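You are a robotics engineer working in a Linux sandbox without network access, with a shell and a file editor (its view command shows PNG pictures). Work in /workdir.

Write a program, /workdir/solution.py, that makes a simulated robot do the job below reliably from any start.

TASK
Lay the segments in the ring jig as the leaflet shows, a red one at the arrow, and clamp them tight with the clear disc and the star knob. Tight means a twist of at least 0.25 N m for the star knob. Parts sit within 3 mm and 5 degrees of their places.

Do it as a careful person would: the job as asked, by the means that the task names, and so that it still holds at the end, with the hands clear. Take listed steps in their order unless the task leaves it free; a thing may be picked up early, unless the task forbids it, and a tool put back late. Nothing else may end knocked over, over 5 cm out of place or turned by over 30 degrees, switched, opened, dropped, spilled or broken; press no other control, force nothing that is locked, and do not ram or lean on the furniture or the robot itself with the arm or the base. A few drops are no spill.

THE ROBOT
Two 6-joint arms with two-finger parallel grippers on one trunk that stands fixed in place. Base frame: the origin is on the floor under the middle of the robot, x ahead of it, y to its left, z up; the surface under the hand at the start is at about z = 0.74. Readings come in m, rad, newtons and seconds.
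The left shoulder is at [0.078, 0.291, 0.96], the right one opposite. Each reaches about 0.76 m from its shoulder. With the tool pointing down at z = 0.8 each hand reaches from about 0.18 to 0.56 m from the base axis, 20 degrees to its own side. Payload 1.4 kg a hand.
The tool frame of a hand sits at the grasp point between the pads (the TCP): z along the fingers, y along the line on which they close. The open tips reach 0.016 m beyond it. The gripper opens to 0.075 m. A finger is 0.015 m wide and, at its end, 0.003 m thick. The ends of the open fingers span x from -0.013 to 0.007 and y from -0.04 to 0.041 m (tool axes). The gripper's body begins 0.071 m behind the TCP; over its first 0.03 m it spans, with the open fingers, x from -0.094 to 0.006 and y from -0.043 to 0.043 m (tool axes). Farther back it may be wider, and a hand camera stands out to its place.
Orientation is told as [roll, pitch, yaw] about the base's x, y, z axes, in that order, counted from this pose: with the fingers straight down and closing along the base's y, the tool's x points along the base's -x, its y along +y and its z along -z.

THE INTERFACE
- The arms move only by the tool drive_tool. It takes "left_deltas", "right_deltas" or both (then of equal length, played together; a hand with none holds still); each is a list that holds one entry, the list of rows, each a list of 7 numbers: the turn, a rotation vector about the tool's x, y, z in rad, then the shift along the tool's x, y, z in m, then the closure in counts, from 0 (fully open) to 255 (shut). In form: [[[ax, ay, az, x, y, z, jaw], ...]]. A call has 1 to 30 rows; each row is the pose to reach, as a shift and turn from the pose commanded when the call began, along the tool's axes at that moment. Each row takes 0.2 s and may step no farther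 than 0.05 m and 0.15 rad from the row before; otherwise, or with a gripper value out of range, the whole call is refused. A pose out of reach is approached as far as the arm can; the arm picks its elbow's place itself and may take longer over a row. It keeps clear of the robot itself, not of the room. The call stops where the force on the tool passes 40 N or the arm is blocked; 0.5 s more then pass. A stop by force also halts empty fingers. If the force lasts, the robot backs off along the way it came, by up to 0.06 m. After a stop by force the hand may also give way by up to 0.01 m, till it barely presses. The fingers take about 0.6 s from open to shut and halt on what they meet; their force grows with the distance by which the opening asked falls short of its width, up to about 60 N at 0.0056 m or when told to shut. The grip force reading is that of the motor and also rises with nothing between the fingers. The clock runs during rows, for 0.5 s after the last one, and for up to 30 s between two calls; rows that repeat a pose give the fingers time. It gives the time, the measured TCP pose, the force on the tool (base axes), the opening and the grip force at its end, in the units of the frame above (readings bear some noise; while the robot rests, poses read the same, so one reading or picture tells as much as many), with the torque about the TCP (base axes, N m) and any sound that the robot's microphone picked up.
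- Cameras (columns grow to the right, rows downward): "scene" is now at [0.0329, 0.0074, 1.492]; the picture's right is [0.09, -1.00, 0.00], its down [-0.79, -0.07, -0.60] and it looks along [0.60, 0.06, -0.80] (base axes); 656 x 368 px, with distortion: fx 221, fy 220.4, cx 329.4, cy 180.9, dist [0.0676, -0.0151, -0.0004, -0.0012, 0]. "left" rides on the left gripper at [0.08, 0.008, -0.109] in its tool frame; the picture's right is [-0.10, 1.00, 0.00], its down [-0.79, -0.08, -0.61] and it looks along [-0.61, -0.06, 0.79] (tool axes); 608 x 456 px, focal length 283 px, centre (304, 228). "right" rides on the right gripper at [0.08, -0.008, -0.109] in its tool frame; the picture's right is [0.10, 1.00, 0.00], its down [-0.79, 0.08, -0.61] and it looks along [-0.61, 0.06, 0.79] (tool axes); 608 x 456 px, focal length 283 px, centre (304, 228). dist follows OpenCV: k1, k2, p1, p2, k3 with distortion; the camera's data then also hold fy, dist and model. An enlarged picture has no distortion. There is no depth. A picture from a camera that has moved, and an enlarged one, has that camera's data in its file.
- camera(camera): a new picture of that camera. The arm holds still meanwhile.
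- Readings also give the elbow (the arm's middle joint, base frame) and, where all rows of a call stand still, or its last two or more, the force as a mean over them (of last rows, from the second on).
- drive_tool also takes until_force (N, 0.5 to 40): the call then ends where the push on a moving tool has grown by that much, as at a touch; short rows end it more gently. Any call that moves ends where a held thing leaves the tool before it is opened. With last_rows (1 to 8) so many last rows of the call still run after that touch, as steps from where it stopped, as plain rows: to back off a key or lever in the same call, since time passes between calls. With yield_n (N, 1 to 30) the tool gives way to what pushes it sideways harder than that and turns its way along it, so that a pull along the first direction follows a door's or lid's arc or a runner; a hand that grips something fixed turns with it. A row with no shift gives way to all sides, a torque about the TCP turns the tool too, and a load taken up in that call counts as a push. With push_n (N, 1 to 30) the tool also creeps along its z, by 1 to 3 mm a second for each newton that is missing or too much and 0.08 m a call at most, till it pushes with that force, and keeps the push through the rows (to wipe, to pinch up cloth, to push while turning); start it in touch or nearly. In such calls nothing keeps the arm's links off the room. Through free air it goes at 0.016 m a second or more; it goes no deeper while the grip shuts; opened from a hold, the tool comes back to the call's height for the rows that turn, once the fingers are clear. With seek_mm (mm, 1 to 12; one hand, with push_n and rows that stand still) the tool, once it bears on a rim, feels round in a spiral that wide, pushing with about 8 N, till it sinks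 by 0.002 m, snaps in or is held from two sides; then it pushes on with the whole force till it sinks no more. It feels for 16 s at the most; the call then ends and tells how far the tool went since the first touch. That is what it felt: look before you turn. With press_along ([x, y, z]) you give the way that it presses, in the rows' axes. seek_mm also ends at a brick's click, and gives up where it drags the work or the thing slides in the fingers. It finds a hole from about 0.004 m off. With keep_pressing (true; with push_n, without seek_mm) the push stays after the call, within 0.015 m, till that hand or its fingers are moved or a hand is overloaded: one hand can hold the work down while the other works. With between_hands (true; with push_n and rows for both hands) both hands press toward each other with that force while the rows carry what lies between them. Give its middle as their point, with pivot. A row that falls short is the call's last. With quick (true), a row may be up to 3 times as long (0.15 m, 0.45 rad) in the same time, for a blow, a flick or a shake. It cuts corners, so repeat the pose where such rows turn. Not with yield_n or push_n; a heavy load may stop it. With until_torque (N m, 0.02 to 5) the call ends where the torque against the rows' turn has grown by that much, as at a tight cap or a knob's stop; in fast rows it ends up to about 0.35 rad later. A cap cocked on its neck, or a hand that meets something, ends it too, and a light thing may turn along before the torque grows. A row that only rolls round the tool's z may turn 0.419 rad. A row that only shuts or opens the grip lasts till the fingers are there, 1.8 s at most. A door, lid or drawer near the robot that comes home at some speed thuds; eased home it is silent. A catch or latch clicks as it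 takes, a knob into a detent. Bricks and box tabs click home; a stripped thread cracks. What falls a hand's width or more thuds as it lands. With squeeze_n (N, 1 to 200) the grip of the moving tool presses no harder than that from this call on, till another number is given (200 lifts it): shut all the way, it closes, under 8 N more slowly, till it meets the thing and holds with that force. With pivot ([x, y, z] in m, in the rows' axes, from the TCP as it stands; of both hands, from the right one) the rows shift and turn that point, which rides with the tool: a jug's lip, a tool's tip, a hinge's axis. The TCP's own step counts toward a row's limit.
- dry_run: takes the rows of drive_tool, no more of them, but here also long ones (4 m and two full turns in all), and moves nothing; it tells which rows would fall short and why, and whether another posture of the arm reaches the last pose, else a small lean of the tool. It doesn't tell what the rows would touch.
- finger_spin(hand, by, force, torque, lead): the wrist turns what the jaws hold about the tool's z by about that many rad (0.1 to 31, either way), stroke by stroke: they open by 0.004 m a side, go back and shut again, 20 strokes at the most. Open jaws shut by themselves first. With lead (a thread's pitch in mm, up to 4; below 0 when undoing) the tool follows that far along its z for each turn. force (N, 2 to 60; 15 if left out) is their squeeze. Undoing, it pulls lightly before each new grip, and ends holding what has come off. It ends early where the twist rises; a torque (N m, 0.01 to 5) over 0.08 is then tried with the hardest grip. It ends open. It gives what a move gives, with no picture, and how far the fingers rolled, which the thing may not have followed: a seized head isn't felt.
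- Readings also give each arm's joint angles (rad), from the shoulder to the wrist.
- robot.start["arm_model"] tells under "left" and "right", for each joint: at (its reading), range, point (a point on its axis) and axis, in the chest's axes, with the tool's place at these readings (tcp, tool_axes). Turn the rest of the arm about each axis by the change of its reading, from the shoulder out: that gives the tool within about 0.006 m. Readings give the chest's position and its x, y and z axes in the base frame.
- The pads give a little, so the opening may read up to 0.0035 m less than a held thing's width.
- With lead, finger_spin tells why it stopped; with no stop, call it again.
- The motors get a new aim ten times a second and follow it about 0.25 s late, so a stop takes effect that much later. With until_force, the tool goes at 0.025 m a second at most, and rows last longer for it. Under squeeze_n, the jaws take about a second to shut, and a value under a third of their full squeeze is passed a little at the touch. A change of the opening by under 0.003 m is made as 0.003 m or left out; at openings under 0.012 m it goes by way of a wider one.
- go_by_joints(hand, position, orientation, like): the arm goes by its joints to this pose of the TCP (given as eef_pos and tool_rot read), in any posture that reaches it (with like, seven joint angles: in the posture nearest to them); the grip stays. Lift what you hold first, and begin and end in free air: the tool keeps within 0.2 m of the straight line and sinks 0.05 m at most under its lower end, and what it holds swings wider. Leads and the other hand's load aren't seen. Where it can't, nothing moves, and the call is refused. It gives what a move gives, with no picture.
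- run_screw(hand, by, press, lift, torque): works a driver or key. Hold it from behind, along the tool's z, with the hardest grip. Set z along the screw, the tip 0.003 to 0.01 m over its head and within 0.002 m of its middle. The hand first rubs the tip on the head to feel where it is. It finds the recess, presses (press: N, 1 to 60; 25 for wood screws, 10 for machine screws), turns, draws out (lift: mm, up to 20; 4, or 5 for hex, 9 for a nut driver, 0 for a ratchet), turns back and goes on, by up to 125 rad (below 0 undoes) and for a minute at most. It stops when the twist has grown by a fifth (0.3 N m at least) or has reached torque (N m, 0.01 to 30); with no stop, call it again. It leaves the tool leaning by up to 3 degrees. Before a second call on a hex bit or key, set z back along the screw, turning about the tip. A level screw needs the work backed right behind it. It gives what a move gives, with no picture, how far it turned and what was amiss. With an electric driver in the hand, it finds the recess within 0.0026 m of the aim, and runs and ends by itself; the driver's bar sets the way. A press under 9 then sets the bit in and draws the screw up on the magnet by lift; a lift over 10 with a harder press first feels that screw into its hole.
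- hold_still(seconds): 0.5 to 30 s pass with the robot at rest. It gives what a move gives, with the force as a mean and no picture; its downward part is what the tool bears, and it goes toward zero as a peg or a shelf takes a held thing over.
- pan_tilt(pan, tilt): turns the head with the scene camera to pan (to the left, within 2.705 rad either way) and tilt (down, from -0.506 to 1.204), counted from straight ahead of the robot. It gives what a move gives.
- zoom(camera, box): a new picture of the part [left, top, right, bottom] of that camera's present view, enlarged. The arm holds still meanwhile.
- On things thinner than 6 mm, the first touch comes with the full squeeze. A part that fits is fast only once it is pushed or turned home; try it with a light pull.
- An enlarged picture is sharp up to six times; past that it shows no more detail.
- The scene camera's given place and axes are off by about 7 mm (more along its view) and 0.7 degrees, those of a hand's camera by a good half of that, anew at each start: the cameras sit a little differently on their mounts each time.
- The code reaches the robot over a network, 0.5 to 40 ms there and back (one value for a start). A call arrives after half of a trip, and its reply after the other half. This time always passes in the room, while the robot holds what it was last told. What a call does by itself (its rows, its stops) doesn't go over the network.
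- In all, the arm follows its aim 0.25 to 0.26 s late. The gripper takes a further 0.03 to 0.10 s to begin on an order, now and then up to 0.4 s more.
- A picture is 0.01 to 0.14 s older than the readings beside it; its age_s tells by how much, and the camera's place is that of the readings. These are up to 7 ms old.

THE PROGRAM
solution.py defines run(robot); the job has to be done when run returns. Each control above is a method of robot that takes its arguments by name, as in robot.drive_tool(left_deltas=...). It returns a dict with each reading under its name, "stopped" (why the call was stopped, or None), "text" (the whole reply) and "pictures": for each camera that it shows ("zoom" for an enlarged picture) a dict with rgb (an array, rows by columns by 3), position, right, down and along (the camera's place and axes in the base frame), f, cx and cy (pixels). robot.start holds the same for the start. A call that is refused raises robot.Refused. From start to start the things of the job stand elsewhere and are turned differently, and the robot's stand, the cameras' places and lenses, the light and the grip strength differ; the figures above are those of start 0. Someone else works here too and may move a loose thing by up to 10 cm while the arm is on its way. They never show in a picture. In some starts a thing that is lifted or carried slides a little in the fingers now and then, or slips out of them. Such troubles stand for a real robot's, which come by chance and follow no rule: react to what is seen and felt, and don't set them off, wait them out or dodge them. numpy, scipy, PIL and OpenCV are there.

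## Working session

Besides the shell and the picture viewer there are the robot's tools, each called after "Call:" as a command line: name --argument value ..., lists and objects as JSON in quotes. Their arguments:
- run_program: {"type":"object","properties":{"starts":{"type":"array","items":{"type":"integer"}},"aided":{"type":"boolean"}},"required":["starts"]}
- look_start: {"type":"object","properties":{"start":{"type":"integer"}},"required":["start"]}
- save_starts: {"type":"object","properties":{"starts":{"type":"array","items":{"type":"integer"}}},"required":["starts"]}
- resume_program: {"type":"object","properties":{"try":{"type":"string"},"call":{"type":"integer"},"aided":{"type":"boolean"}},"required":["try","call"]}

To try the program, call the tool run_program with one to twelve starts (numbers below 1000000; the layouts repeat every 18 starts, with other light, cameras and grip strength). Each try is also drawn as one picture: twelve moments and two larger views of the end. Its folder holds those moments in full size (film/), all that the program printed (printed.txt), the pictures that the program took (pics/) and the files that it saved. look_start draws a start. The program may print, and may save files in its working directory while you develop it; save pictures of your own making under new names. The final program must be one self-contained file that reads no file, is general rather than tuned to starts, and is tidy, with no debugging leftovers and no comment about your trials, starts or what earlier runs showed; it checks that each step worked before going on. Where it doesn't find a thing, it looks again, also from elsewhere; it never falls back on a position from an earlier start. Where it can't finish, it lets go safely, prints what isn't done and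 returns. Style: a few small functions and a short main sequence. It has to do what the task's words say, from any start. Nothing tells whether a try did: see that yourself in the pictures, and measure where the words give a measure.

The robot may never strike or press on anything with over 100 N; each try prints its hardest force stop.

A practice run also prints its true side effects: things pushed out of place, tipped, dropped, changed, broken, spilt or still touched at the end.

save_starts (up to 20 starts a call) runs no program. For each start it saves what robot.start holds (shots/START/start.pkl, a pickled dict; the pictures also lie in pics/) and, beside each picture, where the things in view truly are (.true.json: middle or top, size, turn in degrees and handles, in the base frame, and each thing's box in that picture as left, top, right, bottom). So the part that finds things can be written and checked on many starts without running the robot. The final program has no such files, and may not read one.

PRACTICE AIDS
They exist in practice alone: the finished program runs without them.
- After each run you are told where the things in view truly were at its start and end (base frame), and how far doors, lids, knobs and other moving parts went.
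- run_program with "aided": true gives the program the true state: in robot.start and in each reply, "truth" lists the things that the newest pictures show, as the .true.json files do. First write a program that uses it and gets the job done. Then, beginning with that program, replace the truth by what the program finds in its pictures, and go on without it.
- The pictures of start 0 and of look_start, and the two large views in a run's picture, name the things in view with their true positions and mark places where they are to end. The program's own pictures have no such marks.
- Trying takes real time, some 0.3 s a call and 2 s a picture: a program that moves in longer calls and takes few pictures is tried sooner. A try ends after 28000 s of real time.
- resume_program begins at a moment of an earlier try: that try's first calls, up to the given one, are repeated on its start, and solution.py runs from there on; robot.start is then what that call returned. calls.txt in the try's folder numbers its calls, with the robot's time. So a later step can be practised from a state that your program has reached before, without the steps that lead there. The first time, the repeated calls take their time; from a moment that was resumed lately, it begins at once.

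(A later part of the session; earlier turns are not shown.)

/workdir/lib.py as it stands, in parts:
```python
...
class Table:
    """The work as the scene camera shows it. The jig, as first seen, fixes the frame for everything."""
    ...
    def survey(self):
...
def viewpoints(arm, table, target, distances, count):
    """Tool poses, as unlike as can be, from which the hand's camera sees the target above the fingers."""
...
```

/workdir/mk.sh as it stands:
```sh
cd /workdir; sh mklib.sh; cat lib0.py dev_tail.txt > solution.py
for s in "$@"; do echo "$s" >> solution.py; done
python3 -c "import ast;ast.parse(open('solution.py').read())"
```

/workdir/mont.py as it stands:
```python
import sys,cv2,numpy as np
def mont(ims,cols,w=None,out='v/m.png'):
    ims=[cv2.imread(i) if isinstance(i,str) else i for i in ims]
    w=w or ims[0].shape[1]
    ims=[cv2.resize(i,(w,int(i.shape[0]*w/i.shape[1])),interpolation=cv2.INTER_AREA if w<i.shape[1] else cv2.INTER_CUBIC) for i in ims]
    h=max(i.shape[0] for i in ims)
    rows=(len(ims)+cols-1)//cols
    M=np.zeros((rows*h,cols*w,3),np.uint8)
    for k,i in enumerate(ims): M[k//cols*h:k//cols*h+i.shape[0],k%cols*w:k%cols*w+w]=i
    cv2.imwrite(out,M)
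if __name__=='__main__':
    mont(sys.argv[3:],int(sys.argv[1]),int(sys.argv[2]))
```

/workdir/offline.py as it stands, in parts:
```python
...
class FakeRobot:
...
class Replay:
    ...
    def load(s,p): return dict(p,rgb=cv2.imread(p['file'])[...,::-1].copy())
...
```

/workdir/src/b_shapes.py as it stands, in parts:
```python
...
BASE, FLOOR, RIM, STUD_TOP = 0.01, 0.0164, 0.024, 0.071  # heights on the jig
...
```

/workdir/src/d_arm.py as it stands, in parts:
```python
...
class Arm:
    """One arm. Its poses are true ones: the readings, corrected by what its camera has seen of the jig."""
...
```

```bash
cd /workdir; cat src/h_plan.py src/i_act.py
```

```text
# ---------------------------------------------------------------- choosing grasps and places

HOVER = 0.06
BETWEEN_ARMS = np.array([0.34, 0])
NEVER = 100.0  # the cost of what can't be done
Move = collections.namedtuple('Move', 'cost arm part grasp')


def grasp_table(poses, width, costs, ways):
    """A record for each tool pose, in the part's frame, and each way to come at it: with some room beside the pads,
    and straight or with a tilt that the part follows as they shut."""
    records = []
    for room, tilt in ways:
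        entries = poses @ frame(pos=0.008 * Z) @ frame(about(X, tilt)) @ frame(pos=-0.008 * Z)
        extra = 150 * (0.009 - room) + 5 * abs(tilt)
        records += [(pose, entry, width, width + 2 * room, cost + extra) for pose, entry, cost in zip(poses, entries, costs)]
    return np.array(records, [('pose', float, (4, 4)), ('entry', float, (4, 4)), ('width', float), ('opening', float), ('cost', float)])


def segment_grasps(closing, width, outward, face, least, extra, tilts=()):
    """Grasps along one axis of a segment, in which the pads cover at least that share of the face."""
    sign, angle, shift, depth = combinations((1, -1), rad(np.arange(0, 360, 7.5)), (-0.007, -0.0035, 0, 0.0035), (-0.005, -0.001, 0.002, 0.005))
    y, z = np.outer(sign, closing), about(closing, angle) @ np.roll(closing, 1)
    poses = frame(np.stack([np.cross(y, z), y, z], -1), outward * Y) @ frame(pos=np.c_[-shift, 0 * shift, depth - 0.016])
    patch = apply(inv(poses), np.unique(combinations(*[np.linspace(-1, 1, 12)] * 3).T * face, axis=0) + outward * Y)
    share = ((patch[..., 2] < 0.016) & (patch[..., 0] < 0.007) & (patch[..., 0] > patch[..., 2] - 0.02)).mean(1)
    costs = extra - 0.6 * np.log(share + 0.01) + 30 * abs(shift + 0.002)
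    ways = [(0.0035, 0)] + list(itertools.product((0.006, 0.009), (0, *tilts)))
    return grasp_table(poses[share > least], width, costs[share > least], ways)


def round_grasps(step, depth, lean_cost):
    """Grasps from above across the hub or the knob, with the fingertips that far below its middle."""
    yaw, lean = combinations(rad(np.arange(30, 390, step)), rad(np.arange(-30, 31, 7.5)))
    poses = frame(about(Z, yaw + np.pi / 2) @ about(Y, lean) @ DOWN, np.outer(0.004 * abs(lean) + 0.004 - depth, Z))
    return grasp_table(poses @ frame(pos=-0.012 * Z), 0.04, lean_cost * abs(lean), [(0.005, 0), (0.009, 0)])


GRASPS = {DISC: round_grasps(15, 0.0005, 1), KNOB: round_grasps(30, 0.003, 10),
          SEGMENT: np.r_[segment_grasps(Y, 0.030, 0.0, (0.011, 0, 0.01), 0.2, 0),
                         segment_grasps(Z, 0.020, 0.001, (0.014, 0.014, 0), 0.11, 0, (-0.42, -0.25, 0.25, 0.42)),
                         segment_grasps(X, 0.038, 0.013, (0, 0.002, 0.01), 0.35, 1.2)]}


def strain(arm, tools, rise=HOVER):
    """A cost for leaning and for nearing the arm's limits, at these poses and above them."""
    leeway = np.minimum(arm.leeway(tools), arm.leeway(backed(tools, rise)))
    lean = np.arccos(np.clip(-tools[..., 2, 2], -1, 1))
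    return np.where((leeway > 0) & (lean < rad(60)), 1.5 * lean ** 2 + np.exp(-abs(leeway) / 0.12), NEVER)


def crowding(gaps, weight=1000):
    """A cost for a gripper that passes things by less than its margins."""
    return np.where(gaps > -0.003, weight * np.maximum(0.002 - gaps, 0), NEVER)


def graspable(arm, part, heights):
    """The grasps by which this arm can take the part, with what they cost there."""
    grasps = GRASPS[part.shape].copy()
    grasps['cost'] += strain(arm, part.pose @ grasps['entry'])
    grasps = grasps[grasps['cost'] < NEVER]
    gaps = [heights.clearance(backed(part.pose @ grasps['entry'], back), grasps['opening']) for back in (0, 0.012, 0.03)]
    grasps['cost'] += crowding(np.min(gaps, 0))
    return grasps[grasps['cost'] < NEVER]


def seats(kind):
    """The poses, in the jig's frame, in which a part of that kind may end."""
    if kind in SEATED:
        return frame(about(Z, rad(np.arange(0, 360, 10))), SEATED[kind] * Z)
    return POCKETS[np.array(PATTERN) == kind]


def seat_costs(arm, table, kind, heights, holds):
    """For each tool pose on the part and each seat: the cost of lowering the part into it."""
    poses = table.jig @ seats(kind)
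    tools = poses @ holds[:, None]
    if kind in SEATED:
        return strain(arm, tools)
    costs = strain(arm, tools, 0.04) + 2 * (1 - abs(holds[:, None, 2, 2]))
    costs[abs(holds[:, 1, 1]) < 0.95] = NEVER
    costs[:, heights.gap(poses, SEGMENT_TOP.points * 0.8) < 0.005] = NEVER
    able = costs < NEVER
    costs[able] += crowding(np.minimum(*(heights.clearance(tools[able], opening) for opening in (0.030, 0.038))), 300)
    return costs


def upright(pose):
    """A segment is alike on both sides: this is its pose with z upward."""
    return pose if pose[2, 2] > 0 else pose @ frame(DOWN)


def rest_places(arms, table, kind):
    """Free places and turns for a part to lie flat, each with the cost of bringing it to its seat from there."""
    heights, spots = table.heights(), combinations(np.arange(0.29, 0.56, 0.015), np.arange(-0.45, 0.3, 0.015), [0]).T
    patch = np.concatenate([ring(radius, 0, 60) for radius in np.arange(0, 0.085 if kind == 'disc' else 0.05, 0.008)])
    levels = heights.under(spots[:, None] + patch)
    spots[:, 2] = levels[:, 0]
    spots = spots[(np.ptp(levels, axis=1) < 0.001) & (levels[:, 0] < TABLE + BOARD + 0.001)]
    spots = spots[np.argsort(norm(spots[:, :2] - BETWEEN_ARMS, axis=1))[:90:9]]
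    places = frame(about(Z, rad(np.arange(0, 360, 15))), spots[:, None])
    grasps = GRASPS[SHAPES[kind]]
    grasps, costs = grasps[grasps['opening'] > grasps['width'] + 0.017], np.full(places.shape[:2], 10.0)
    for arm in arms:
        laying = grasps['cost'] + seat_costs(arm, table, kind, heights, grasps['pose']).min(1)
        best = np.argsort(laying)[:60]
        tools = shifted(places, 0.01 * Z)[:, :, None] @ grasps['pose'][best]
        totals = strain(arm, tools) + laying[best]
        tools = np.take_along_axis(tools, totals.argmin(-1)[..., None, None, None], 2)[:, :, 0]
        costs = np.minimum(costs, totals.min(-1) + crowding(heights.clearance(tools, 0.048)))
    costs = np.max([np.roll(costs, step, 1) for step in (-1, 0, 1)], 0) + 2 * norm(spots[:, None, :2] - BETWEEN_ARMS, axis=-1)
    return places.reshape(-1, 4, 4), costs.ravel()


def plan_release(arm, shape, grasps, rests, heights):
    """The best of these grasps for setting a part down, flat or so that it tips flat: cost, grasp and tool pose."""
    ways = ((0, np.pi), rad([0, 12, 24, 32, 40])) if shape is SEGMENT else ([0], [0])
    index, flip, tip = combinations(np.argsort(grasps['cost'])[:500], *ways)
    grasps = grasps[index.astype(int)]
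    tools = frame(about(Y, flip)) @ grasps['pose']
    tools = frame(turn(unit(np.cross(tools[:, :3, 2], -Z)) * tip[:, None])) @ tools
    tools = shifted(tools, np.outer(-apply(tools @ inv(grasps['pose']), shape.corners)[..., 2].min(1), Z))
    lean = np.arccos(np.clip(-tools[:, 2, 2], -1, 1))
    drop = np.maximum(0.002 - Heights().clearance(shifted(tools, TABLE * Z), grasps['width'] + 0.01), 0)
    costs = grasps['cost'] + 2 * tip + lean ** 2 + 400 * drop + NEVER * (lean > rad(60))
    best = np.argsort(costs)[:100]
    tools = rests[0][:, None] @ shifted(tools, np.outer(drop, Z))[best]
    costs = costs[best] + rests[1][:, None] + strain(arm, tools)
    for place, way in zip(*np.unravel_index(np.argsort(costs, None)[:3000], costs.shape)):
        grasp, tool = grasps[best[way]], tools[place, way]
        if costs[place, way] < NEVER and heights.clearance(np.array([tool, backed(tool, 0.03)]), grasp['width'] + 0.01).min() > 0.001:
            return costs[place, way], grasp, tool
    return NEVER, None, None


def plan_move(arms, table, parts, whim):
    """The best way to lay one of these parts at once, or else to set one down so that it can be laid from there.
    whim varies the choice and sets it against setting down."""
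    picks, moves = [], []
    for part in parts:
        part.pose = upright(part.pose)
        heights = table.heights(without=part)
        picks += [(arm, part, grasps, heights) for arm in arms if len(grasps := graspable(arm, part, heights))]
    for arm, part, grasps, heights in picks:
        grasps['cost'] += whim * np.random.rand(len(grasps))
        if part.kind == table.due:
            totals = grasps['cost'] + seat_costs(arm, table, part.kind, heights, grasps['pose']).min(1)
            moves.append(Move(totals.min(), arm, part, grasps[totals.argmin()]))
    if min([move.cost for move in moves], default=NEVER) > 2.5:
        rests = {kind: rest_places(arms, table, kind) for kind in {part.kind for part in parts}}
        for arm, part, grasps, heights in picks:
            cost, grasp, _ = plan_release(arm, part.shape, grasps, rests[part.kind], heights)
            moves.append(Move(cost + 1 + 5 * whim, arm, part, grasp))
    return min((move for move in moves if move.cost < NEVER), key=lambda move: move.cost, default=None)


def in_the_way(arms, table, part):
    """The other parts that lie near the hand in the best grasp of this one."""
    grasps = np.concatenate([graspable(arm, part, table.fixed) for arm in arms])
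    hand = apply(part.pose @ grasps['entry'][np.argsort(grasps['cost'])[:1]], gripper_points(0.05))
    return [other for other in table.loose if other is not part and (norm(hand - other.pose[:3, 3], axis=-1) < 0.04).any()]


def choose_move(arms, table, whim):
    """First what lies astray on the jig, then a part that is due, or else one that is in its way."""
    astray = [part for part in table.loose if norm((part.pose - table.jig)[:2, 3]) < 0.09]
    due = [part for part in table.loose if part.kind == table.due]
    move = plan_move(arms, table, astray, whim) or plan_move(arms, table, due, whim) \
        or plan_move(arms, table, [other for part in due for other in in_the_way(arms, table, part)], whim)
    if not move:
        raise Trouble(f'no {table.due} part can be taken')
    return move


# ---------------------------------------------------------------- taking and laying parts

SEARCH = np.arange(-2, 3) * 0.005
ON_PADS = np.array([0.005, 1, 0.005, 0.1, 0.0003, 0.1])
SLIGHTLY = np.array([0.1, 0.1, 0.1, 0.02, 0.02, 0.02])
BEVEL = 0.00075  # a held segment lies this much nearer to the camera's side than its edges tell
LEAD_IN = 0.0075  # the knob rests this far above its seat before its thread takes
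TIGHT = 0.45  # the twist at which the knob is left, N m


def angle_between(pose, other):
    return norm(rotvec(pose[:3, :3].T @ other[:3, :3]))


def withdraw(arms):
    for arm in arms:
        if abs(arm.aim - REST[arm.side]).max() > 0.001:
            arm.go([arm.angles_for(backed(arm.pose, 0.02)), arm.lifted(arm.angles, 0.92)])
            arm.park()


def search(arms, table):
    """Looks over the table with the hands' cameras till a part that is due turns up."""
    for arm, aside in ((arms[0], 0.25 * Y), (arms[1], -0.25 * Y), (arms[1], -0.1 * X)):
        for pose in viewpoints(arm, table, table.jig[:3, 3] + aside, (0.38, 0.44), 2):
            if all(part.kind != table.due for part in table.loose):
                arm.travel(pose, table.heights())
                view = arm.masked(arm.look())
                table.find_loose(view, arm.look)
                dev('search', arm, ''.join(p.kind[0] for p in table.loose), view, *[(p.shape, p.pose) for p in table.loose])  # DEV
        withdraw([arm])


def close_on(arm, tool, grasp):
    """Lowers the fingers round a part, shuts them and lifts it."""
    arm.opening = grasp['opening']
    arm.settle(backed(tool, 0.025), 0.001 + (grasp['opening'] - grasp['width']) / 16)
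    arm.line(tool, 0.01, free=False)
    if (arm.pose - tool)[2, 3] < 0.006:
        arm.grip(0)
    dev('grip', arm, f'width {arm.width:.4f} miss {((arm.pose - tool)[:3, 3] * 1e3).round(1)}')  # DEV
    if not -0.005 < arm.width - grasp['width'] < 0.003:
        let_go(arm, grasp['opening'])
        raise Trouble('the fingers did not close on the part')
    arm.line(backed(tool, 0.04))


def let_go(arm, opening):
    arm.held = None
    arm.grip(opening)
    arm.line(backed(arm.pose, 0.04))


def take(arms, table, whim):
    """Chooses a part, finds it again from close above it and picks it up. Gives the arm that holds it."""
    for _ in range(3):
        cost, arm, part, grasp = choose_move(arms, table, whim)
        dev('move', arm, f'{part.kind} at {part.pose[:3, 3].round(3)} c{cost:.1f} w{grasp["width"] * 1e3:.0f}/{grasp["opening"] * 1e3:.0f} tilt{np.degrees(angle_between(grasp["pose"], grasp["entry"])):.0f}')  # DEV
        withdraw([other for other in arms if other is not arm])
        arm.opening = OPEN
        arm.travel(backed(part.pose @ grasp['entry'], HOVER), table.heights())
        view = arm.masked(arm.look(part.pose[:3, 3], 0.2))
        seen, score = best_fit(view, part.shape, around(part.pose, SEARCH, SEARCH), 8, FREE if part.shape is SEGMENT else SLIGHTLY)
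        dev('take', arm, f'{score:.2f} off {((seen - part.pose)[:3, 3] * 1e3).round(1)} {np.degrees(angle_between(seen, part.pose)):.1f}deg', view, (part.shape, seen))  # DEV
        if score < 0.42:
            table.loose.remove(part)
            raise Trouble('the part is not where it was')
        as_planned = angle_between(seen, part.pose) < rad(12) and abs(seen[2, 3] - part.pose[2, 3]) < 0.008
        part.pose = seen if face_down(part.shape, seen) is None else face_down(part.shape, seen)
        if as_planned:
            table.loose.remove(part)
            close_on(arm, part.pose @ grasp['entry'], grasp)
            arm.held = Part(part.kind, inv(grasp['pose']))
            return arm
    raise Trouble('it is not clear how the part lies')


def find_held(arm, view):
    """Finds where the held part sits between the fingers, and tells whether it did.
    Faces that lie on the pads can only slide on them."""
    pose, leeway = arm.held.pose, FREE
    if arm.width < 0.033:
        closing = pose[:3, abs(pose[1, :3]).argmax()]
        pose = frame(swing_onto(closing * np.sign(closing[1]), Y) @ pose[:3, :3], pose[:3, 3])
    if arm.width < 0.033 or arm.held.shape is not SEGMENT:
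        pose, leeway = shifted(pose, -pose[1, 3] * Y), ON_PADS + [0, 0, 0.3 * (arm.held.shape is KNOB), 0, 0, 0]
    x, z, slew = combinations(0.8 * SEARCH, 0.8 * SEARCH, 45 * SEARCH)
    guesses = frame(about(Y, slew) @ pose[:3, :3], pose[:3, 3] + np.c_[x, 0 * x, z])
    seen, score = best_fit(view.seen_from(arm.mount), arm.held.shape, guesses, 8, leeway)
    dev('hold', arm, f'{score:.2f} moved {((seen - arm.held.pose)[:3, 3] * 1e3).round(1)} {np.degrees(angle_between(seen, arm.held.pose)):.1f}deg', view, (arm.held.shape, arm.pose @ seen))  # DEV
    if score > 0.4:
        arm.held.pose = shifted(seen, BEVEL * X) if arm.held.shape is SEGMENT else seen
    return score > 0.4


def sight_jig(arm, table, view, jig):
    """Where the jig is for this hand in this posture."""
    shape = table.laid_jig(arm.masked(view), jig)
    if arm.held:
        view.hide(apply(arm.pose, arm.held.corners))
    seen, score = best_fit(view, shape, around(jig, SEARCH[1:4], SEARCH[1:4]), 8, SLIGHTLY)
    dev('jig', arm, f'{score:.2f} off {((seen - jig)[:3, 3] * 1e3).round(1)} {np.degrees(angle_between(seen, jig)):.1f}deg', view, (shape, seen))  # DEV
    if score < 0.3:
        raise Trouble('the jig is not where it was')
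    return seen


def insert(arm, table, seat, entry):
    """Brings the held part over its seat by sight and lowers it, and tells whether it went in.
    entry is how far above the seat it begins to go in."""
    def tool_at(height):
        return jig @ shifted(seat, height * Z) @ inv(arm.held.pose)

    def miss():
        return (inv(jig) @ arm.pose @ arm.held.pose - seat)[:3, 3]

    def look(free):
        nonlocal jig
        view = arm.look(arm.pose[:3, 3], 0.2)
        found = not free or find_held(arm, view)
        jig = sight_jig(arm, table, view, jig)
        return found

    def lower(height):
        arm.line(tool_at(height - 0.002), 0.005, free=False)
        dev('down', arm, f'{(miss() * 1e3).round(1)}')  # DEV
        look(free=False)
        dev('seen', arm, f'{(miss() * 1e3).round(1)}')  # DEV
        return miss()[2] < height + 0.004

    jig = table.jig
    arm.travel(tool_at(entry + 0.024), table.heights())
    for _ in range(5):
        if not look(free=True) or strain(arm, tool_at(0), 0) >= NEVER:
            break
        arm.settle(tool_at(entry + 0.005), 0.001)
        look(free=True)
        dev('above', arm, f'{(miss() * 1e3).round(1)}')  # DEV
        if norm(miss()[:2]) > 0.0012:
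            arm.settle(tool_at(entry + 0.005), 0.001)
        if (entry < 0.015 or lower(entry - 0.007)) and lower(0):
            return True
        arm.line(tool_at(entry + 0.02))
    return False


def lay(arm, table):
    """Lays the held part in a seat that this grasp allows, and tells whether it did."""
    part = arm.held
    costs = seat_costs(arm, table, part.kind, table.heights(), inv(part.pose)[None])[0]
    seat = seats(part.kind)[costs.argmin()]
    dev('place', arm, f'{costs.argmin()} {costs.min():.2f}')  # DEV
    if part.shape is SEGMENT:
        seat, entry = seat @ frame(pos=0.0005 * Y), 0.02 if part.kind == LAYING_ORDER[-1] else RIM - FLOOR
    else:
        seat, entry = (seat, STUD_TOP - FLOOR - 0.02) if part.shape is DISC else (shifted(seat, LEAD_IN * Z), 0.005)
    went_in = costs.min() < NEVER and insert(arm, table, seat, entry)
    if went_in:
        let_go(arm, 0.038 if part.shape is SEGMENT else 0.056)
    return went_in


def set_down(arms, arm, table):
    """Puts the held part on a free place, turned so that it can be laid from there."""
    part, heights = arm.held, table.heights()
    grasps = grasp_table([inv(part.pose)], arm.width + 0.001, [0], [(0.005, 0)])
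    _, grasp, tool = plan_release(arm, part.shape, grasps, rest_places(arms, table, part.kind), heights)
    if tool is None:
        raise Trouble('there is no place to put the part')
    arm.travel(backed(tool, 0.03), heights)
    arm.line(shifted(tool, -0.0015 * Z), 0.008, free=False)
    let_go(arm, grasp['opening'])


def move_part(arms, table, whim):
    """Takes a part, unless a hand holds one already, and lays it in its seat or else sets it down."""
    if not any(arm.held for arm in arms):
        search(arms, table)
    arm = next((arm for arm in arms if arm.held), None) or take(arms, table, whim)
    found = find_held(arm, arm.look(arm.pose[:3, 3], 0.2))
    if arm.held.shape is SEGMENT and arm.held.pose[2, 2] > 0:
        arm.held.pose = arm.held.pose @ frame(DOWN)
    if not (found and arm.held.kind == table.due and lay(arm, table)):
        set_down(arms, arm, table)


# ---------------------------------------------------------------- the knob

def longest_stroke(arms, table):
    """The arm that can turn the knob farthest in one go, and its tool poses on the way, in the jig's frame."""
    strokes = []
    for arm, lean in itertools.product(arms, rad([0, -10, 10, -20, 20])):
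        tools = frame(about(Z, -rad(np.arange(0, 720, 10))) @ about(Y, lean) @ DOWN, SEATED['knob'] * Z) @ frame(pos=-0.013 * Z)
        able = np.r_[False, strain(arm, table.jig @ tools, 0.02) < NEVER, False]
        strokes += [(min(end - first, 18) - 10 * abs(lean), arm, tools[first:end]) for first, end in np.nonzero(np.diff(able))[0].reshape(-1, 2)]
    if not strokes:
        raise Trouble('the knob is out of reach')
    return max(strokes, key=lambda stroke: stroke[0])[1:]


def screw_down(arms, table):
    """Turns the knob stroke by stroke till its twist, less the joints' friction, shows it tight."""
    arm, stroke = longest_stroke(arms, table)
    arm.opening, twists = 0.058, []
    arm.travel(backed(table.jig @ stroke[0], 0.03), table.heights())
    view = arm.look(arm.pose[:3, 3], 0.2)
    view.hide(apply(table.jig, barrel(0.024, 0.04, 0.09)))
    tools = sight_jig(arm, table, view, table.jig) @ stroke
    arm.settle(tools[0], 0.001)
    while len(twists) < 360:
        arm.grip(0)
        if not 0.035 < arm.width < 0.046:
            break
        for angles in arm.angles_for(shifted(tools[1:], -0.0015 * Z)):
            arm.go([angles], free=False)
            twists.append(arm.twist)
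            if arm.twist > TIGHT + min(np.median(twists), 0.2):
                dev('tight', arm, f'{len(twists)} {twists[-8:]} {np.median(twists)}')  # DEV
                table.tight = True
                return let_go(arm, 0.058)
        dev('stroke', arm, f'{arm.width} {twists[-len(tools) + 1:]}')  # DEV
        arm.grip(0.058)
        arm.go(arm.angles_for(tools[::-1]))
    let_go(arm, 0.058)
    raise Trouble('the knob does not come tight')
```

```bash
cd /workdir; cat dev_tail.txt offline.py t34.py t21.py state.py lg.sh mklib.sh ed.py
```

```text
# ---- dev harness
import pickle, traceback, base64, zlib
STEPS = 60
KEEP = True
STATE = None
_dev = {'n': 0}
class Logged:
    def __init__(s, robot):
        s._r = robot; s.start = robot.start; s.Refused = robot.Refused; s.calls = 0; s.last = robot.start; s.truth = None; s.t = 0
    def __getattr__(s, name):
        f = getattr(s._r, name)
        def g(**k):
            s.calls += 1; r = f(**k); s.last = r; s.t = r.get('t', s.t)
            if r.get('truth'): s.truth = r['truth']
            if r.get('stopped') or 'sound' in str(list(r)): print(f"[{s.calls} {s.t:.0f}s] REPLY {name} {r.get('stopped')} {[(k, r[k]) for k in r if 'sound' in k]}", file=_dev['file'], flush=True)
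            return r
        return g
def dev_state(arms, table):
    plain = lambda o: {k: (v.kind, v.pose) if isinstance(v, Part) else [(p.kind, p.pose) for p in v] if k == 'loose' else vars(v) if k == 'link' else dict(v, rgb=v['rgb'].shape) if k == 'picture' else v
                       for k, v in vars(o).items() if k not in ('robot', 'reply', 'fixed', 'open_table')}
    _dev['states'][_dev['robot'].calls] = pickle.loads(pickle.dumps([plain(o) for o in (*arms, table)]))
    print(f"[{_dev['robot'].calls} {_dev['robot'].t:.0f}s] state", file=_dev['file'], flush=True)
    if len(_dev['states']) > STEPS: raise KeyError('STEPS')
def dev_resume(robot, arms):
    if STATE is None:
        return arms, None
    robot.calls, state = pickle.loads(zlib.decompress(base64.b64decode(STATE)))
    out = []
    for cls, d in zip((Arm, Arm, Table), state):
        o = cls.__new__(cls); o.__dict__.update(d); o.robot = robot; o.picture = dict(d['picture'], rgb=np.zeros(d['picture']['rgb'], np.uint8))
        for k in ('held', 'topmost'):
            if d.get(k): setattr(o, k, Part(*d[k]))
        if cls is Arm: o.link = Linkage.__new__(Linkage); o.link.__dict__.update(d['link'])
        else: o.loose = [Part(*p) for p in d['loose']]; o.tight = d.get('tight', False)
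        out.append(o)
    return out[:2], out[2]
def dev(tag, arm, text, view=None, *marks):
    r = _dev['robot']; name = ''
    if view is not None:
        _dev['n'] += 1; name = f"d{_dev['n']:03d}_{tag}.jpg"
        im = cv2.resize(view.rgb[..., ::-1], None, fx=1.5, fy=1.5, interpolation=cv2.INTER_CUBIC)
        for shape, poses in marks:
            for p in np.reshape(poses, (-1, 4, 4)):
                seen = find_edges(view, shape, p[None], 2.5)[4]
                for u in view.pixels(apply(p, shape.points))[seen[0] > 0]:
                    cv2.circle(im, tuple((((u + .5) * 1.5 - .5) * 8).astype(int).tolist()), 10, (0, 255, 0), -1, cv2.LINE_AA, 3)
        cv2.putText(im, f'{name} {text}', (3, 16), 0, .55, (255, 0, 255), 1)
        cv2.imwrite(name, im, [cv2.IMWRITE_JPEG_QUALITY, 85])
        if KEEP: _dev['views'].append(dict(name=name, rgb=cv2.imencode('.png', view.rgb)[1], f=view.f, middle=view.middle, pose=view.pose, hidden=np.packbits(view.hidden), marks=[m[1] for m in marks], tool=arm.pose if arm else None, width=arm.width if arm else None, mount=arm.mount if arm else None, truth=r.truth))
    print(f"[{r.calls} {r.t:.0f}s] {tag} {arm.side[0] if arm else ''} {text} {name}", file=_dev['file'], flush=True)
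_run = run
def run(robot):
    if STATE is not None:
        Arm.__init__ = lambda *a: None
    np.set_printoptions(suppress=True, linewidth=200)
    _dev.update(robot=Logged(robot), file=open('dev.txt', 'w'), views=[], states={})
    try:
        _run(_dev['robot'])
    except Exception:
        print(traceback.format_exc()[-900:])
    pickle.dump({'LOG': LOG, 'views': _dev['views'], 'states': _dev['states']}, open('dev.pkl', 'wb'))
from lib import *
import pickle
class FakeRobot:
    def __init__(s,d): s.d=d; s.whole=View(d['whole'],camera_pose(d['whole'])); s.n=0
    def pan_tilt(s,**k): pass
    def camera(s,**k): return {'pictures':{'scene':s.d['whole']}}
    def zoom(s,camera,box):
        s.n+=1
        p=s.whole.ground(np.reshape(box,(2,2)).mean(0),TABLE+.02)
        if (box[2]-box[0])/s.whole.f>.8: return {'pictures':{'zoom':s.d['wide']}}
        def off(t):
            v=View(t,camera_pose(t)); return (abs(v.pixels(p)-[328,184])-[328,184]).max()
        return {'pictures':{'zoom':min(s.d['tiles'],key=off)}}
def draw(v,poses,shape=SEGMENT,k=2,im=None,col=(0,255,0)):
    if im is None: im=cv2.resize(v.rgb[...,::-1],None,fx=k,fy=k,interpolation=cv2.INTER_CUBIC)
    for p in np.reshape(poses,(-1,4,4)):
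        _,_,_,_,seen=find_edges(v,shape,p[None],2.5)
        for u in v.pixels(apply(p,shape.points))[seen[0]>0]: cv2.circle(im,tuple((((u+.5)*k-.5)*8).astype(int).tolist()),8,col,-1,cv2.LINE_AA,3)
    return im
def crop(v,pose,shape=SEGMENT,r=45,k=2,text=''):
    im=draw(v,pose,shape,k); u=v.pixels(pose[:3,3])*k
    c=cv2.getRectSubPix(im,(2*r*k,2*r*k),tuple(u.tolist())); cv2.putText(c,text,(3,14),0,.5,(255,0,255),1); return c
import json,glob
class Replay:
    """serves the scene zooms of a run by nearest view"""
    def __init__(s,run):
        s.run=run; s.all=[]
        for f in sorted(glob.glob(f'runs/{run}/pics/*.json')):
            if 'true' in f: continue
            p=json.load(open(f))
            if p['position'][2]>1.3: p['n']=int(f.split('/')[-1].split('_')[0]); p['file']=f.replace('json','png'); p['kind']=f[-9:-5]; s.all.append(p)
        s.whole=[p for p in s.all if p['kind']!='zoom'][-1]; s.since=0
    def load(s,p): return dict(p,rgb=cv2.imread(p['file'])[...,::-1].copy())
    def pan_tilt(s,**k): pass
    def camera(s,**k): return {'pictures':{'scene':s.load(s.whole)}}
    def zoom(s,camera,box):
        w=View(s.load(s.whole),camera_pose(s.whole)); p=w.ground(np.reshape(box,(2,2)).mean(0),TABLE+.02); f=w.f*656/(box[2]-box[0])
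        def off(t):
            l=(p-t['position'])@camera_pose(t)[:3,:3]
            return norm(l[:2]/l[2]*t['f']+[t['cx']-328,t['cy']-184])+1000*abs(np.log(t['f']/f))+(0 if s.since<=t['n']<s.since+12 else 300)
        return {'pictures':{'zoom':s.load(min((t for t in s.all if t['kind']=='zoom'),key=off))}}
from offline import *
from mont import mont
np.set_printoptions(precision=2,suppress=True,linewidth=190)
ims=[]
for s in (19,20,21,24,28,32,33,35):
    d=pickle.load(open(f'runs/010_start{s}/data.pkl','rb')); r=FakeRobot(d)
    T=Table(r,0); T.dev=[]; T.survey()
    tr=d['truth']; tr=tr['things'] if isinstance(tr,dict) else tr
    j=[t for t in tr if t['name']=='ring jig'][0]; off=T.jig[:3,3]-[*j['centre'][:2],TABLE]
    print(s,''.join(p.kind[0] if p.shape is SEGMENT else p.kind[0].upper() for p in T.loose),T.topmost,[(k,round(float(sc),2)) for k,sc,_,_ in T.dev if k in SEATED],end=' ')
    for t in tr:
        for p in T.loose:
            if p.kind in SEATED and p.kind in t['name']: print((p.pose[:3,3]-off-t['centre'])*1e3,np.degrees(np.arccos(min(1,p.pose[2,2]))).round(),end=' ')
    print()
    for k,sc,p,v in T.dev:
        if k in SEATED: ims.append(crop(v,p,SHAPES[k],50,3,f'{k} {sc:.2f}'))
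mont(ims,8,240)
from offline import *
import time,sys
np.set_printoptions(precision=3,suppress=True,linewidth=190)
start=pickle.load(open('shots/0/start.pkl','rb'))
class R: start=start
deg=lambda c:np.degrees(np.arccos(np.clip(c,-1,1)))
def play(T,arms):
    out=[]; stalls=0
    for step in range(40):
        if T.due=='knob' and T.topmost.kind=='knob': break
        try: m=choose_move(arms,T,.3*max(stalls-1,0))
        except Trouble as e: out.append(f'STUCK {e}'); break
        g=m.grasp; tool=m.part.pose@g['entry']; k=m.part.kind; room=(g['opening']-g['width'])/2; tilt=deg(g['entry'][:3,2]@g['pose'][:3,2])
        o=f'{k[:1] if m.part.shape is SEGMENT else k}{m.arm.side[0].upper()} c{m.cost:.1f} w{g["width"]*1e3:.0f}'+(f' r{room*1e3:.0f}' if room<.0085 else '')+(f' TILT{tilt:.0f}' if tilt>1 else '')+f' l{deg(-tool[2,2]):.0f}'
        T.loose.remove(m.part); H=T.heights(); c=seat_costs(m.arm,T,k,H,g['pose'][None])[0]; stalls+=1
        if c.min()<NEVER and k==T.due:
            stalls=0
            if k in SEATED: T.topmost=Part(k,T.jig@seats(k)[0])
            else: p=np.nonzero(np.array(PATTERN)==k)[0][c.argmin()]; T.filled.append(p); T.fixed.add(apply(T.pockets[p],SEGMENT.corners)); o+=f'>{p}({c.min():.1f})'
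        else:
            c,i,tool=plan_release(m.arm,m.part.shape,np.array([g]),rest_places(arms,T,k),H)
            p=upright(tool@inv(g['pose'])); tip=deg(p[2,2]); drop=apply(p,m.part.shape.corners)[:,2].min()-H.under(p[:3,3])
            p=frame(swing_onto(p[:3,2],Z)@p[:3,:3],[*p[:2,3],H.under(p[:3,3])+.01]); T.loose.append(Part(k,p))
            o+=f'>{p[:2,3].round(2)}'+(f' tip{tip:.0f} drop{drop*1e3:.0f} l{deg(-tool[2,2]):.0f}' if tip>1 or drop>.0005 else '')
        out.append(o)
    return out
if __name__=='__main__':
  for s in map(int,sys.argv[1:]):
    d=pickle.load(open(f'runs/010_start{s}/data.pkl','rb')); r=FakeRobot(d)
    T=Table(r,0); T.survey(); arms=[Arm(R,x) for x in('left','right')]; t0=time.time(); out=play(T,arms)
    print(s,len(out),f'{time.time()-t0:.0f}s',' | '.join(out))
import pickle,sys,zlib,base64
st=pickle.load(open(f'runs/{sys.argv[1]}/dev.pkl','rb'))['states']; n=int(sys.argv[2])
print('STATE =',base64.b64encode(zlib.compress(pickle.dumps((n,st[n])))))
# condensed log
grep -v " hold \| jig \| cal \| laid \| take \| state\| topmost \| down \| stroke \| calibrated " runs/$1/dev.txt | sed 's/^\[\([0-9]*\) [0-9]*s\]/\1/; s/  */ /g; s/ d[0-9]*_[a-z]*.jpg//; s/survey filled \[.*\] loose/S/; s/[0-9]* \(grip\|place\|above\|seen\|move\) /\1 /; s/ width / /; s/ miss \[.*//' | cut -c1-${2:-90} | awk '/ S /{printf "\n"} {printf "%s| ", $0}'; echo
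cd /workdir; cat src/a_geom.py src/b_shapes.py src/c_view.py src/d_arm.py src/f_table.py $(ls src/g_*.py src/h_*.py src/i_*.py src/j_*.py 2>/dev/null) > lib0.py; (cat lib0.py; echo "def dev(*a): pass") > lib.py
def sub(f,a,b,n=1):
    f='src/'+f+'.py' if '/' not in f else f
    s=open(f).read(); assert s.count(a)==n,(f,a,s.count(a)); open(f,'w').write(s.replace(a,b))
def cut(f,a,b,new):
    f='src/'+f+'.py'
    s=open(f).read(); i=s.index(a); j=s.index(b,i) if b else len(s); open(f,'w').write(s[:i]+new+s[j:])
```

```bash
cd /workdir; sh mk.sh; time python3 t34.py; time python3 t21.py 19 20 21 24 28 32 33 35
```

```text
19 DKrrrdddpppppp None [('disc', 0.7), ('knob', 0.75)] [ 3.61 -0.44  0.01] 0.0 [ 2.52 -0.23  0.51] 0.0 
20 KDrrrdddpppppp None [('knob', 0.71), ('disc', 0.68)] [-1.39 -0.41  0.  ] 0.0 [-0.39 -0.57  0.51] 0.0 
21 KDrrrdddpppppp None [('knob', 0.75), ('disc', 0.7)] [ 0.57 -0.55  0.01] 0.0 [ 0.93 -0.69  0.51] 0.0 
24 KDrrrdddpppppp None [('knob', 0.71), ('disc', 0.67)] [ 1.82 -0.24  0.  ] 0.0 [ 1.49 -1.09  0.51] 0.0 
28 DKrrrdddpppppp None [('disc', 0.68), ('knob', 0.71)] [ 0.4  -0.65  0.01] 0.0 [ 1.03 -0.63  0.51] 0.0 
32 KDrrrdddpppppp None [('knob', 0.74), ('disc', 0.68)] [ 3.49 -0.    0.01] 0.0 [ 1.71 -0.77  0.51] 0.0 
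33 DKrrrdddpppppp None [('disc', 0.7), ('knob', 0.77)] [ 3.36 -0.88  0.01] 0.0 [ 2.49 -0.37  0.51] 0.0 
35 DKrrrdddpppppp None [('disc', 0.69), ('knob', 0.72)] [ 3.4  -0.76  0.01] 0.0 [ 2.38 -0.89  0.51] 0.0 
19 19 9s rR c0.9 w30 l7>4(0.1) | rR c1.2 w30 l7>0(0.1) | rR c3.3 w30 l23>[0.32 0.02] | rR c0.9 w30 l0>8(0.1) | dR c0.8 w30 l7>2(0.0) | dL c4.8 w30 l33>[0.32 0.02] tip40 drop0 l20 | dR c0.9 w30 l8>6(0.1) | dL c5.0 w30 l33>[ 0.43 -0.06] tip40 drop0 l20 | dR c0.8 w30 l8>10(0.0) | pR c0.8 w30 l0>11(0.0) | pR c0.9 w30 l8>9(0.0) | pR c1.8 w30 l22>3(0.4) | pR c2.3 w30 l30>7(0.8) | pL c2.9 w30 l28>[0.32 0.  ] | pR c0.9 w30 l8>1(0.0) | pL c6.0 w20 l15>[ 0.44 -0.01] tip40 drop0 l50 | pR c0.8 w30 l8>5(0.1) | discR c0.1 w40 l0 | knobR c0.1 w40 l0
20 21 11s rL c2.3 w30 l30>0(0.9) | rL c2.4 w30 l30>8(1.0) | rL c4.3 w30 l38>[0.29 0.03] tip12 drop0 l26 | rR c1.0 w30 l8>4(0.1) | dR c1.4 w30 l8>2(0.0) | dL c2.7 w30 l0>[0.3  0.05] | dR c1.1 w30 l8>6(0.2) | dL c2.8 w30 l8>[0.3  0.05] | dR c0.9 w30 l0>10(0.1) | pR c0.8 w30 l8>1(0.0) | pL c2.3 w30 l30>9(0.9) | pL c2.3 w30 l0>[0.34 0.  ] | pR c0.8 w30 l0>11(0.0) | pL c2.5 w30 l8>[0.34 0.  ] | pR c0.8 w30 l8>3(0.0) | pL c2.9 w30 l15>[0.34 0.  ] | pR c0.9 w30 l8>5(0.1) | pL c3.1 w30 l29>[0.34 0.  ] | pR c1.1 w30 l8>7(0.3) | discR c0.2 w40 l0 | knobR c0.1 w40 l0
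21 21 11s rR c1.7 w30 l23>8(0.4) | rR c1.8 w30 l23>4(0.4) | rR c4.5 w38 l30>[0.34 0.  ] tip12 drop0 l18 | rR c0.8 w30 l0>0(0.0) | dR c1.1 w30 l7>2(0.0) | dL c3.4 w30 l23>[0.34 0.  ] | dR c0.9 w30 l8>10(0.0) | dL c5.6 w30 l21>[ 0.29 -0.01] tip40 drop-0 l35 | dR c1.0 w30 l0>6(0.1) | pR c0.8 w30 l7>1(0.0) | pR c1.4 w30 l15>3(0.3) | pL c2.4 w30 l7>[0.34 0.  ] | pR c0.8 w30 l0>11(0.0) | pL c3.1 w30 l23>[0.34 0.  ] | pR c0.9 w30 l8>9(0.1) | pL c4.6 w30 l33>[0.34 0.  ] tip40 drop0 l20 | pR c0.9 w30 l8>5(0.1) | pL c6.0 w20 l23>[0.34 0.  ] tip40 drop0 l50 | pR c0.9 w30 l0>7(0.1) | discR c0.2 w40 l0 | knobR c0.1 w40 l0
24 20 10s rR c1.7 w30 l22>0(0.4) | rR c1.8 w30 l23>8(0.4) | rL c6.4 w20 l8>[0.32 0.08] tip40 drop0 l50 | rR c1.5 w30 l8>4(0.0) | dR c0.9 w30 l8>6(0.0) | dL c2.4 w30 l0>[0.32 0.03] | dR c0.9 w30 l0>2(0.1) | dL c4.8 w30 l33>[0.32 0.03] tip40 drop0 l20 | dR c0.9 w30 l8>10(0.0) | pR c0.8 w30 l0>5(0.0) | pR c1.1 w30 l7>7(0.0) | pL c2.4 w30 l0>[0.32 0.  ] | pR c0.9 w30 l8>3(0.0) | pL c2.5 w30 l0>[0.32 0.  ] | pR c0.9 w30 l8>1(0.1) | pR c3.1 w30 l38>9(1.3) | pL c6.3 w20 l7>[0.44 0.02] tip40 drop0 l50 | pR c1.0 w30 l8>11(0.1) | discR c0.1 w40 l0 | knobR c0.0 w40 l0
28 19 8s rL c1.5 w30 l15>0(0.5) | rL c1.7 w30 l22>8(0.5) | rL c9.0 w20 TILT24 l28>[0.32 0.  ] tip40 drop0 l50 | rR c0.9 w30 l7>4(0.1) | dL c1.1 w30 l0>10(0.3) | dL c2.5 w30 l7>[0.32 0.  ] | dR c0.9 w30 l8>2(0.0) | dL c6.5 w20 l15>[0.32 0.  ] tip40 drop0 l50 | dR c1.5 w30 l7>6(0.4) | pL c0.9 w30 l0>11(0.1) | pL c1.4 w30 l15>9(0.5) | pL c1.7 w30 l23>1(0.5) | pL c2.4 w30 l30>7(1.0) | pL c2.4 w30 l0>[0.32 0.  ] | pR c0.9 w30 l8>3(0.1) | pL c3.3 w30 l7>[0.32 0.  ] | pR c1.3 w30 l15>5(0.3) | discR c0.1 w40 l0 | knobR c0.2 w40 l0
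32 20 10s rR c1.5 w30 l15>4(0.3) | rR c1.8 w30 l23>0(0.4) | rL c4.7 w30 l33>[0.34 0.  ] tip40 drop0 l20 | rR c0.9 w30 l8>8(0.1) | dR c0.9 w30 l8>10(0.0) | dL c2.4 w30 l0>[0.34 0.  ] | dR c0.8 w30 l8>2(0.0) | dL c3.2 w30 l23>[0.34 0.  ] | dR c1.0 w30 l8>6(0.2) | pR c0.8 w30 l8>11(0.0) | pR c2.4 w30 l30>3(0.8) | pR c2.4 w30 l30>5(0.8) | pR c4.7 w30 l33>[0.34 0.  ] tip40 drop0 l20 | pR c0.8 w30 l8>9(0.1) | pL c5.5 w38 l30>[0.34 0.  ] tip40 drop0 l20 | pR c0.9 w30 l7>1(0.0) | pL c8.8 w30 r3 l48>[0.34 0.  ] | pR c0.9 w30 l8>7(0.1) | discR c0.2 w40 l0 | knobR c0.1 w40 l0
33 17 9s rL c2.3 w30 l30>8(0.8) | rR c3.2 w30 l30>0(1.1) | rL c5.9 w20 l15>[ 0.32 -0.04] tip40 drop0 l50 | rR c0.8 w30 l8>4(0.1) | dL c1.1 w30 l7>10(0.2) | dR c1.8 w30 l23>2(0.4) | dL c3.4 w30 l22>[ 0.32 -0.04] | dR c1.0 w30 l8>6(0.3) | pR c1.0 w30 l8>3(0.0) | pL c1.1 w30 l8>11(0.2) | pL c1.7 w30 l23>9(0.5) | pR c1.7 w30 l22>5(0.4) | pL c2.9 w30 l38>7(1.4) | pL c5.9 w20 l7>[0.32 0.  ] tip40 drop0 l50 | pR c0.9 w30 l0>1(0.0) | discR c0.1 w40 l0 | knobR c0.1 w40 l0
35 20 9s rL c2.3 w30 l30>8(0.9) | rL c2.3 w30 l0>[0.34 0.  ] | rR c0.8 w30 l0>0(0.0) | rL c4.1 w30 l37>[0.34 0.  ] tip12 drop0 l26 | rR c0.9 w30 l8>4(0.1) | dL c2.3 w30 l22>10(1.1) | dL c4.7 w30 l33>[0.34 0.  ] tip40 drop0 l20 | dR c0.9 w30 l8>2(0.0) | dL c5.6 w38 l45>[0.34 0.  ] tip24 drop-0 l21 | dR c1.0 w30 l7>6(0.2) | pR c0.8 w30 l8>1(0.0) | pL c2.1 w30 l15>11(1.0) | pL c2.2 w30 l23>9(1.2) | pL c2.3 w30 l0>[0.34 0.  ] | pR c0.8 w30 l8>3(0.0) | pL c3.0 w30 l38>7(1.4) | pL c3.0 w30 l23>[0.34 0.  ] | pR c0.9 w30 l8>5(0.1) | discR c0.1 w40 l0 | knobR c0.1 w40 l0
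real	0m32.326s
user	0m33.499s
sys	0m1.327s

real	1m49.010s
user	1m44.732s
sys	0m6.817s
```

```bash
cd /workdir; cat > t44.py <<'E'
from offline import *
np.set_printoptions(precision=2,suppress=True,linewidth=190)
start=pickle.load(open('shots/0/start.pkl','rb'))
class R: start=start
print(start.get('stopped'), [k for k in start if 'reach' in k])
for s in (19,21,28,33,35):
    d=pickle.load(open(f'runs/010_start{s}/data.pkl','rb')); r=FakeRobot(d)
    T=Table(r,0); T.survey(); arms=[Arm(R,x) for x in('left','right')]
    print(s,T.jig[:2,3],[len(viewpoints(a,T,T.jig[:3,3]+RIM*Z,(0.22,0.27,0.32),8)) for a in arms],
      [viewpoints(a,T,T.jig[:3,3]+aside,(0.38,0.44),2)[:,:3,3] .tolist().__len__() for a,aside in ((arms[0], 0.25 * Y), (arms[1], -0.25 * Y), (arms[1], -0.1 * X))])
E
python3 t44.py; cp -r src src_026
```

```text
None []
19 [ 0.47 -0.25] [8, 8] [2, 2, 2]
21 [ 0.49 -0.2 ] [8, 8] [2, 2, 2]
28 [ 0.48 -0.08] [8, 8] [2, 2, 2]
33 [ 0.47 -0.12] [8, 8] [2, 2, 2]
35 [ 0.47 -0.14] [8, 8] [2, 2, 2]
```

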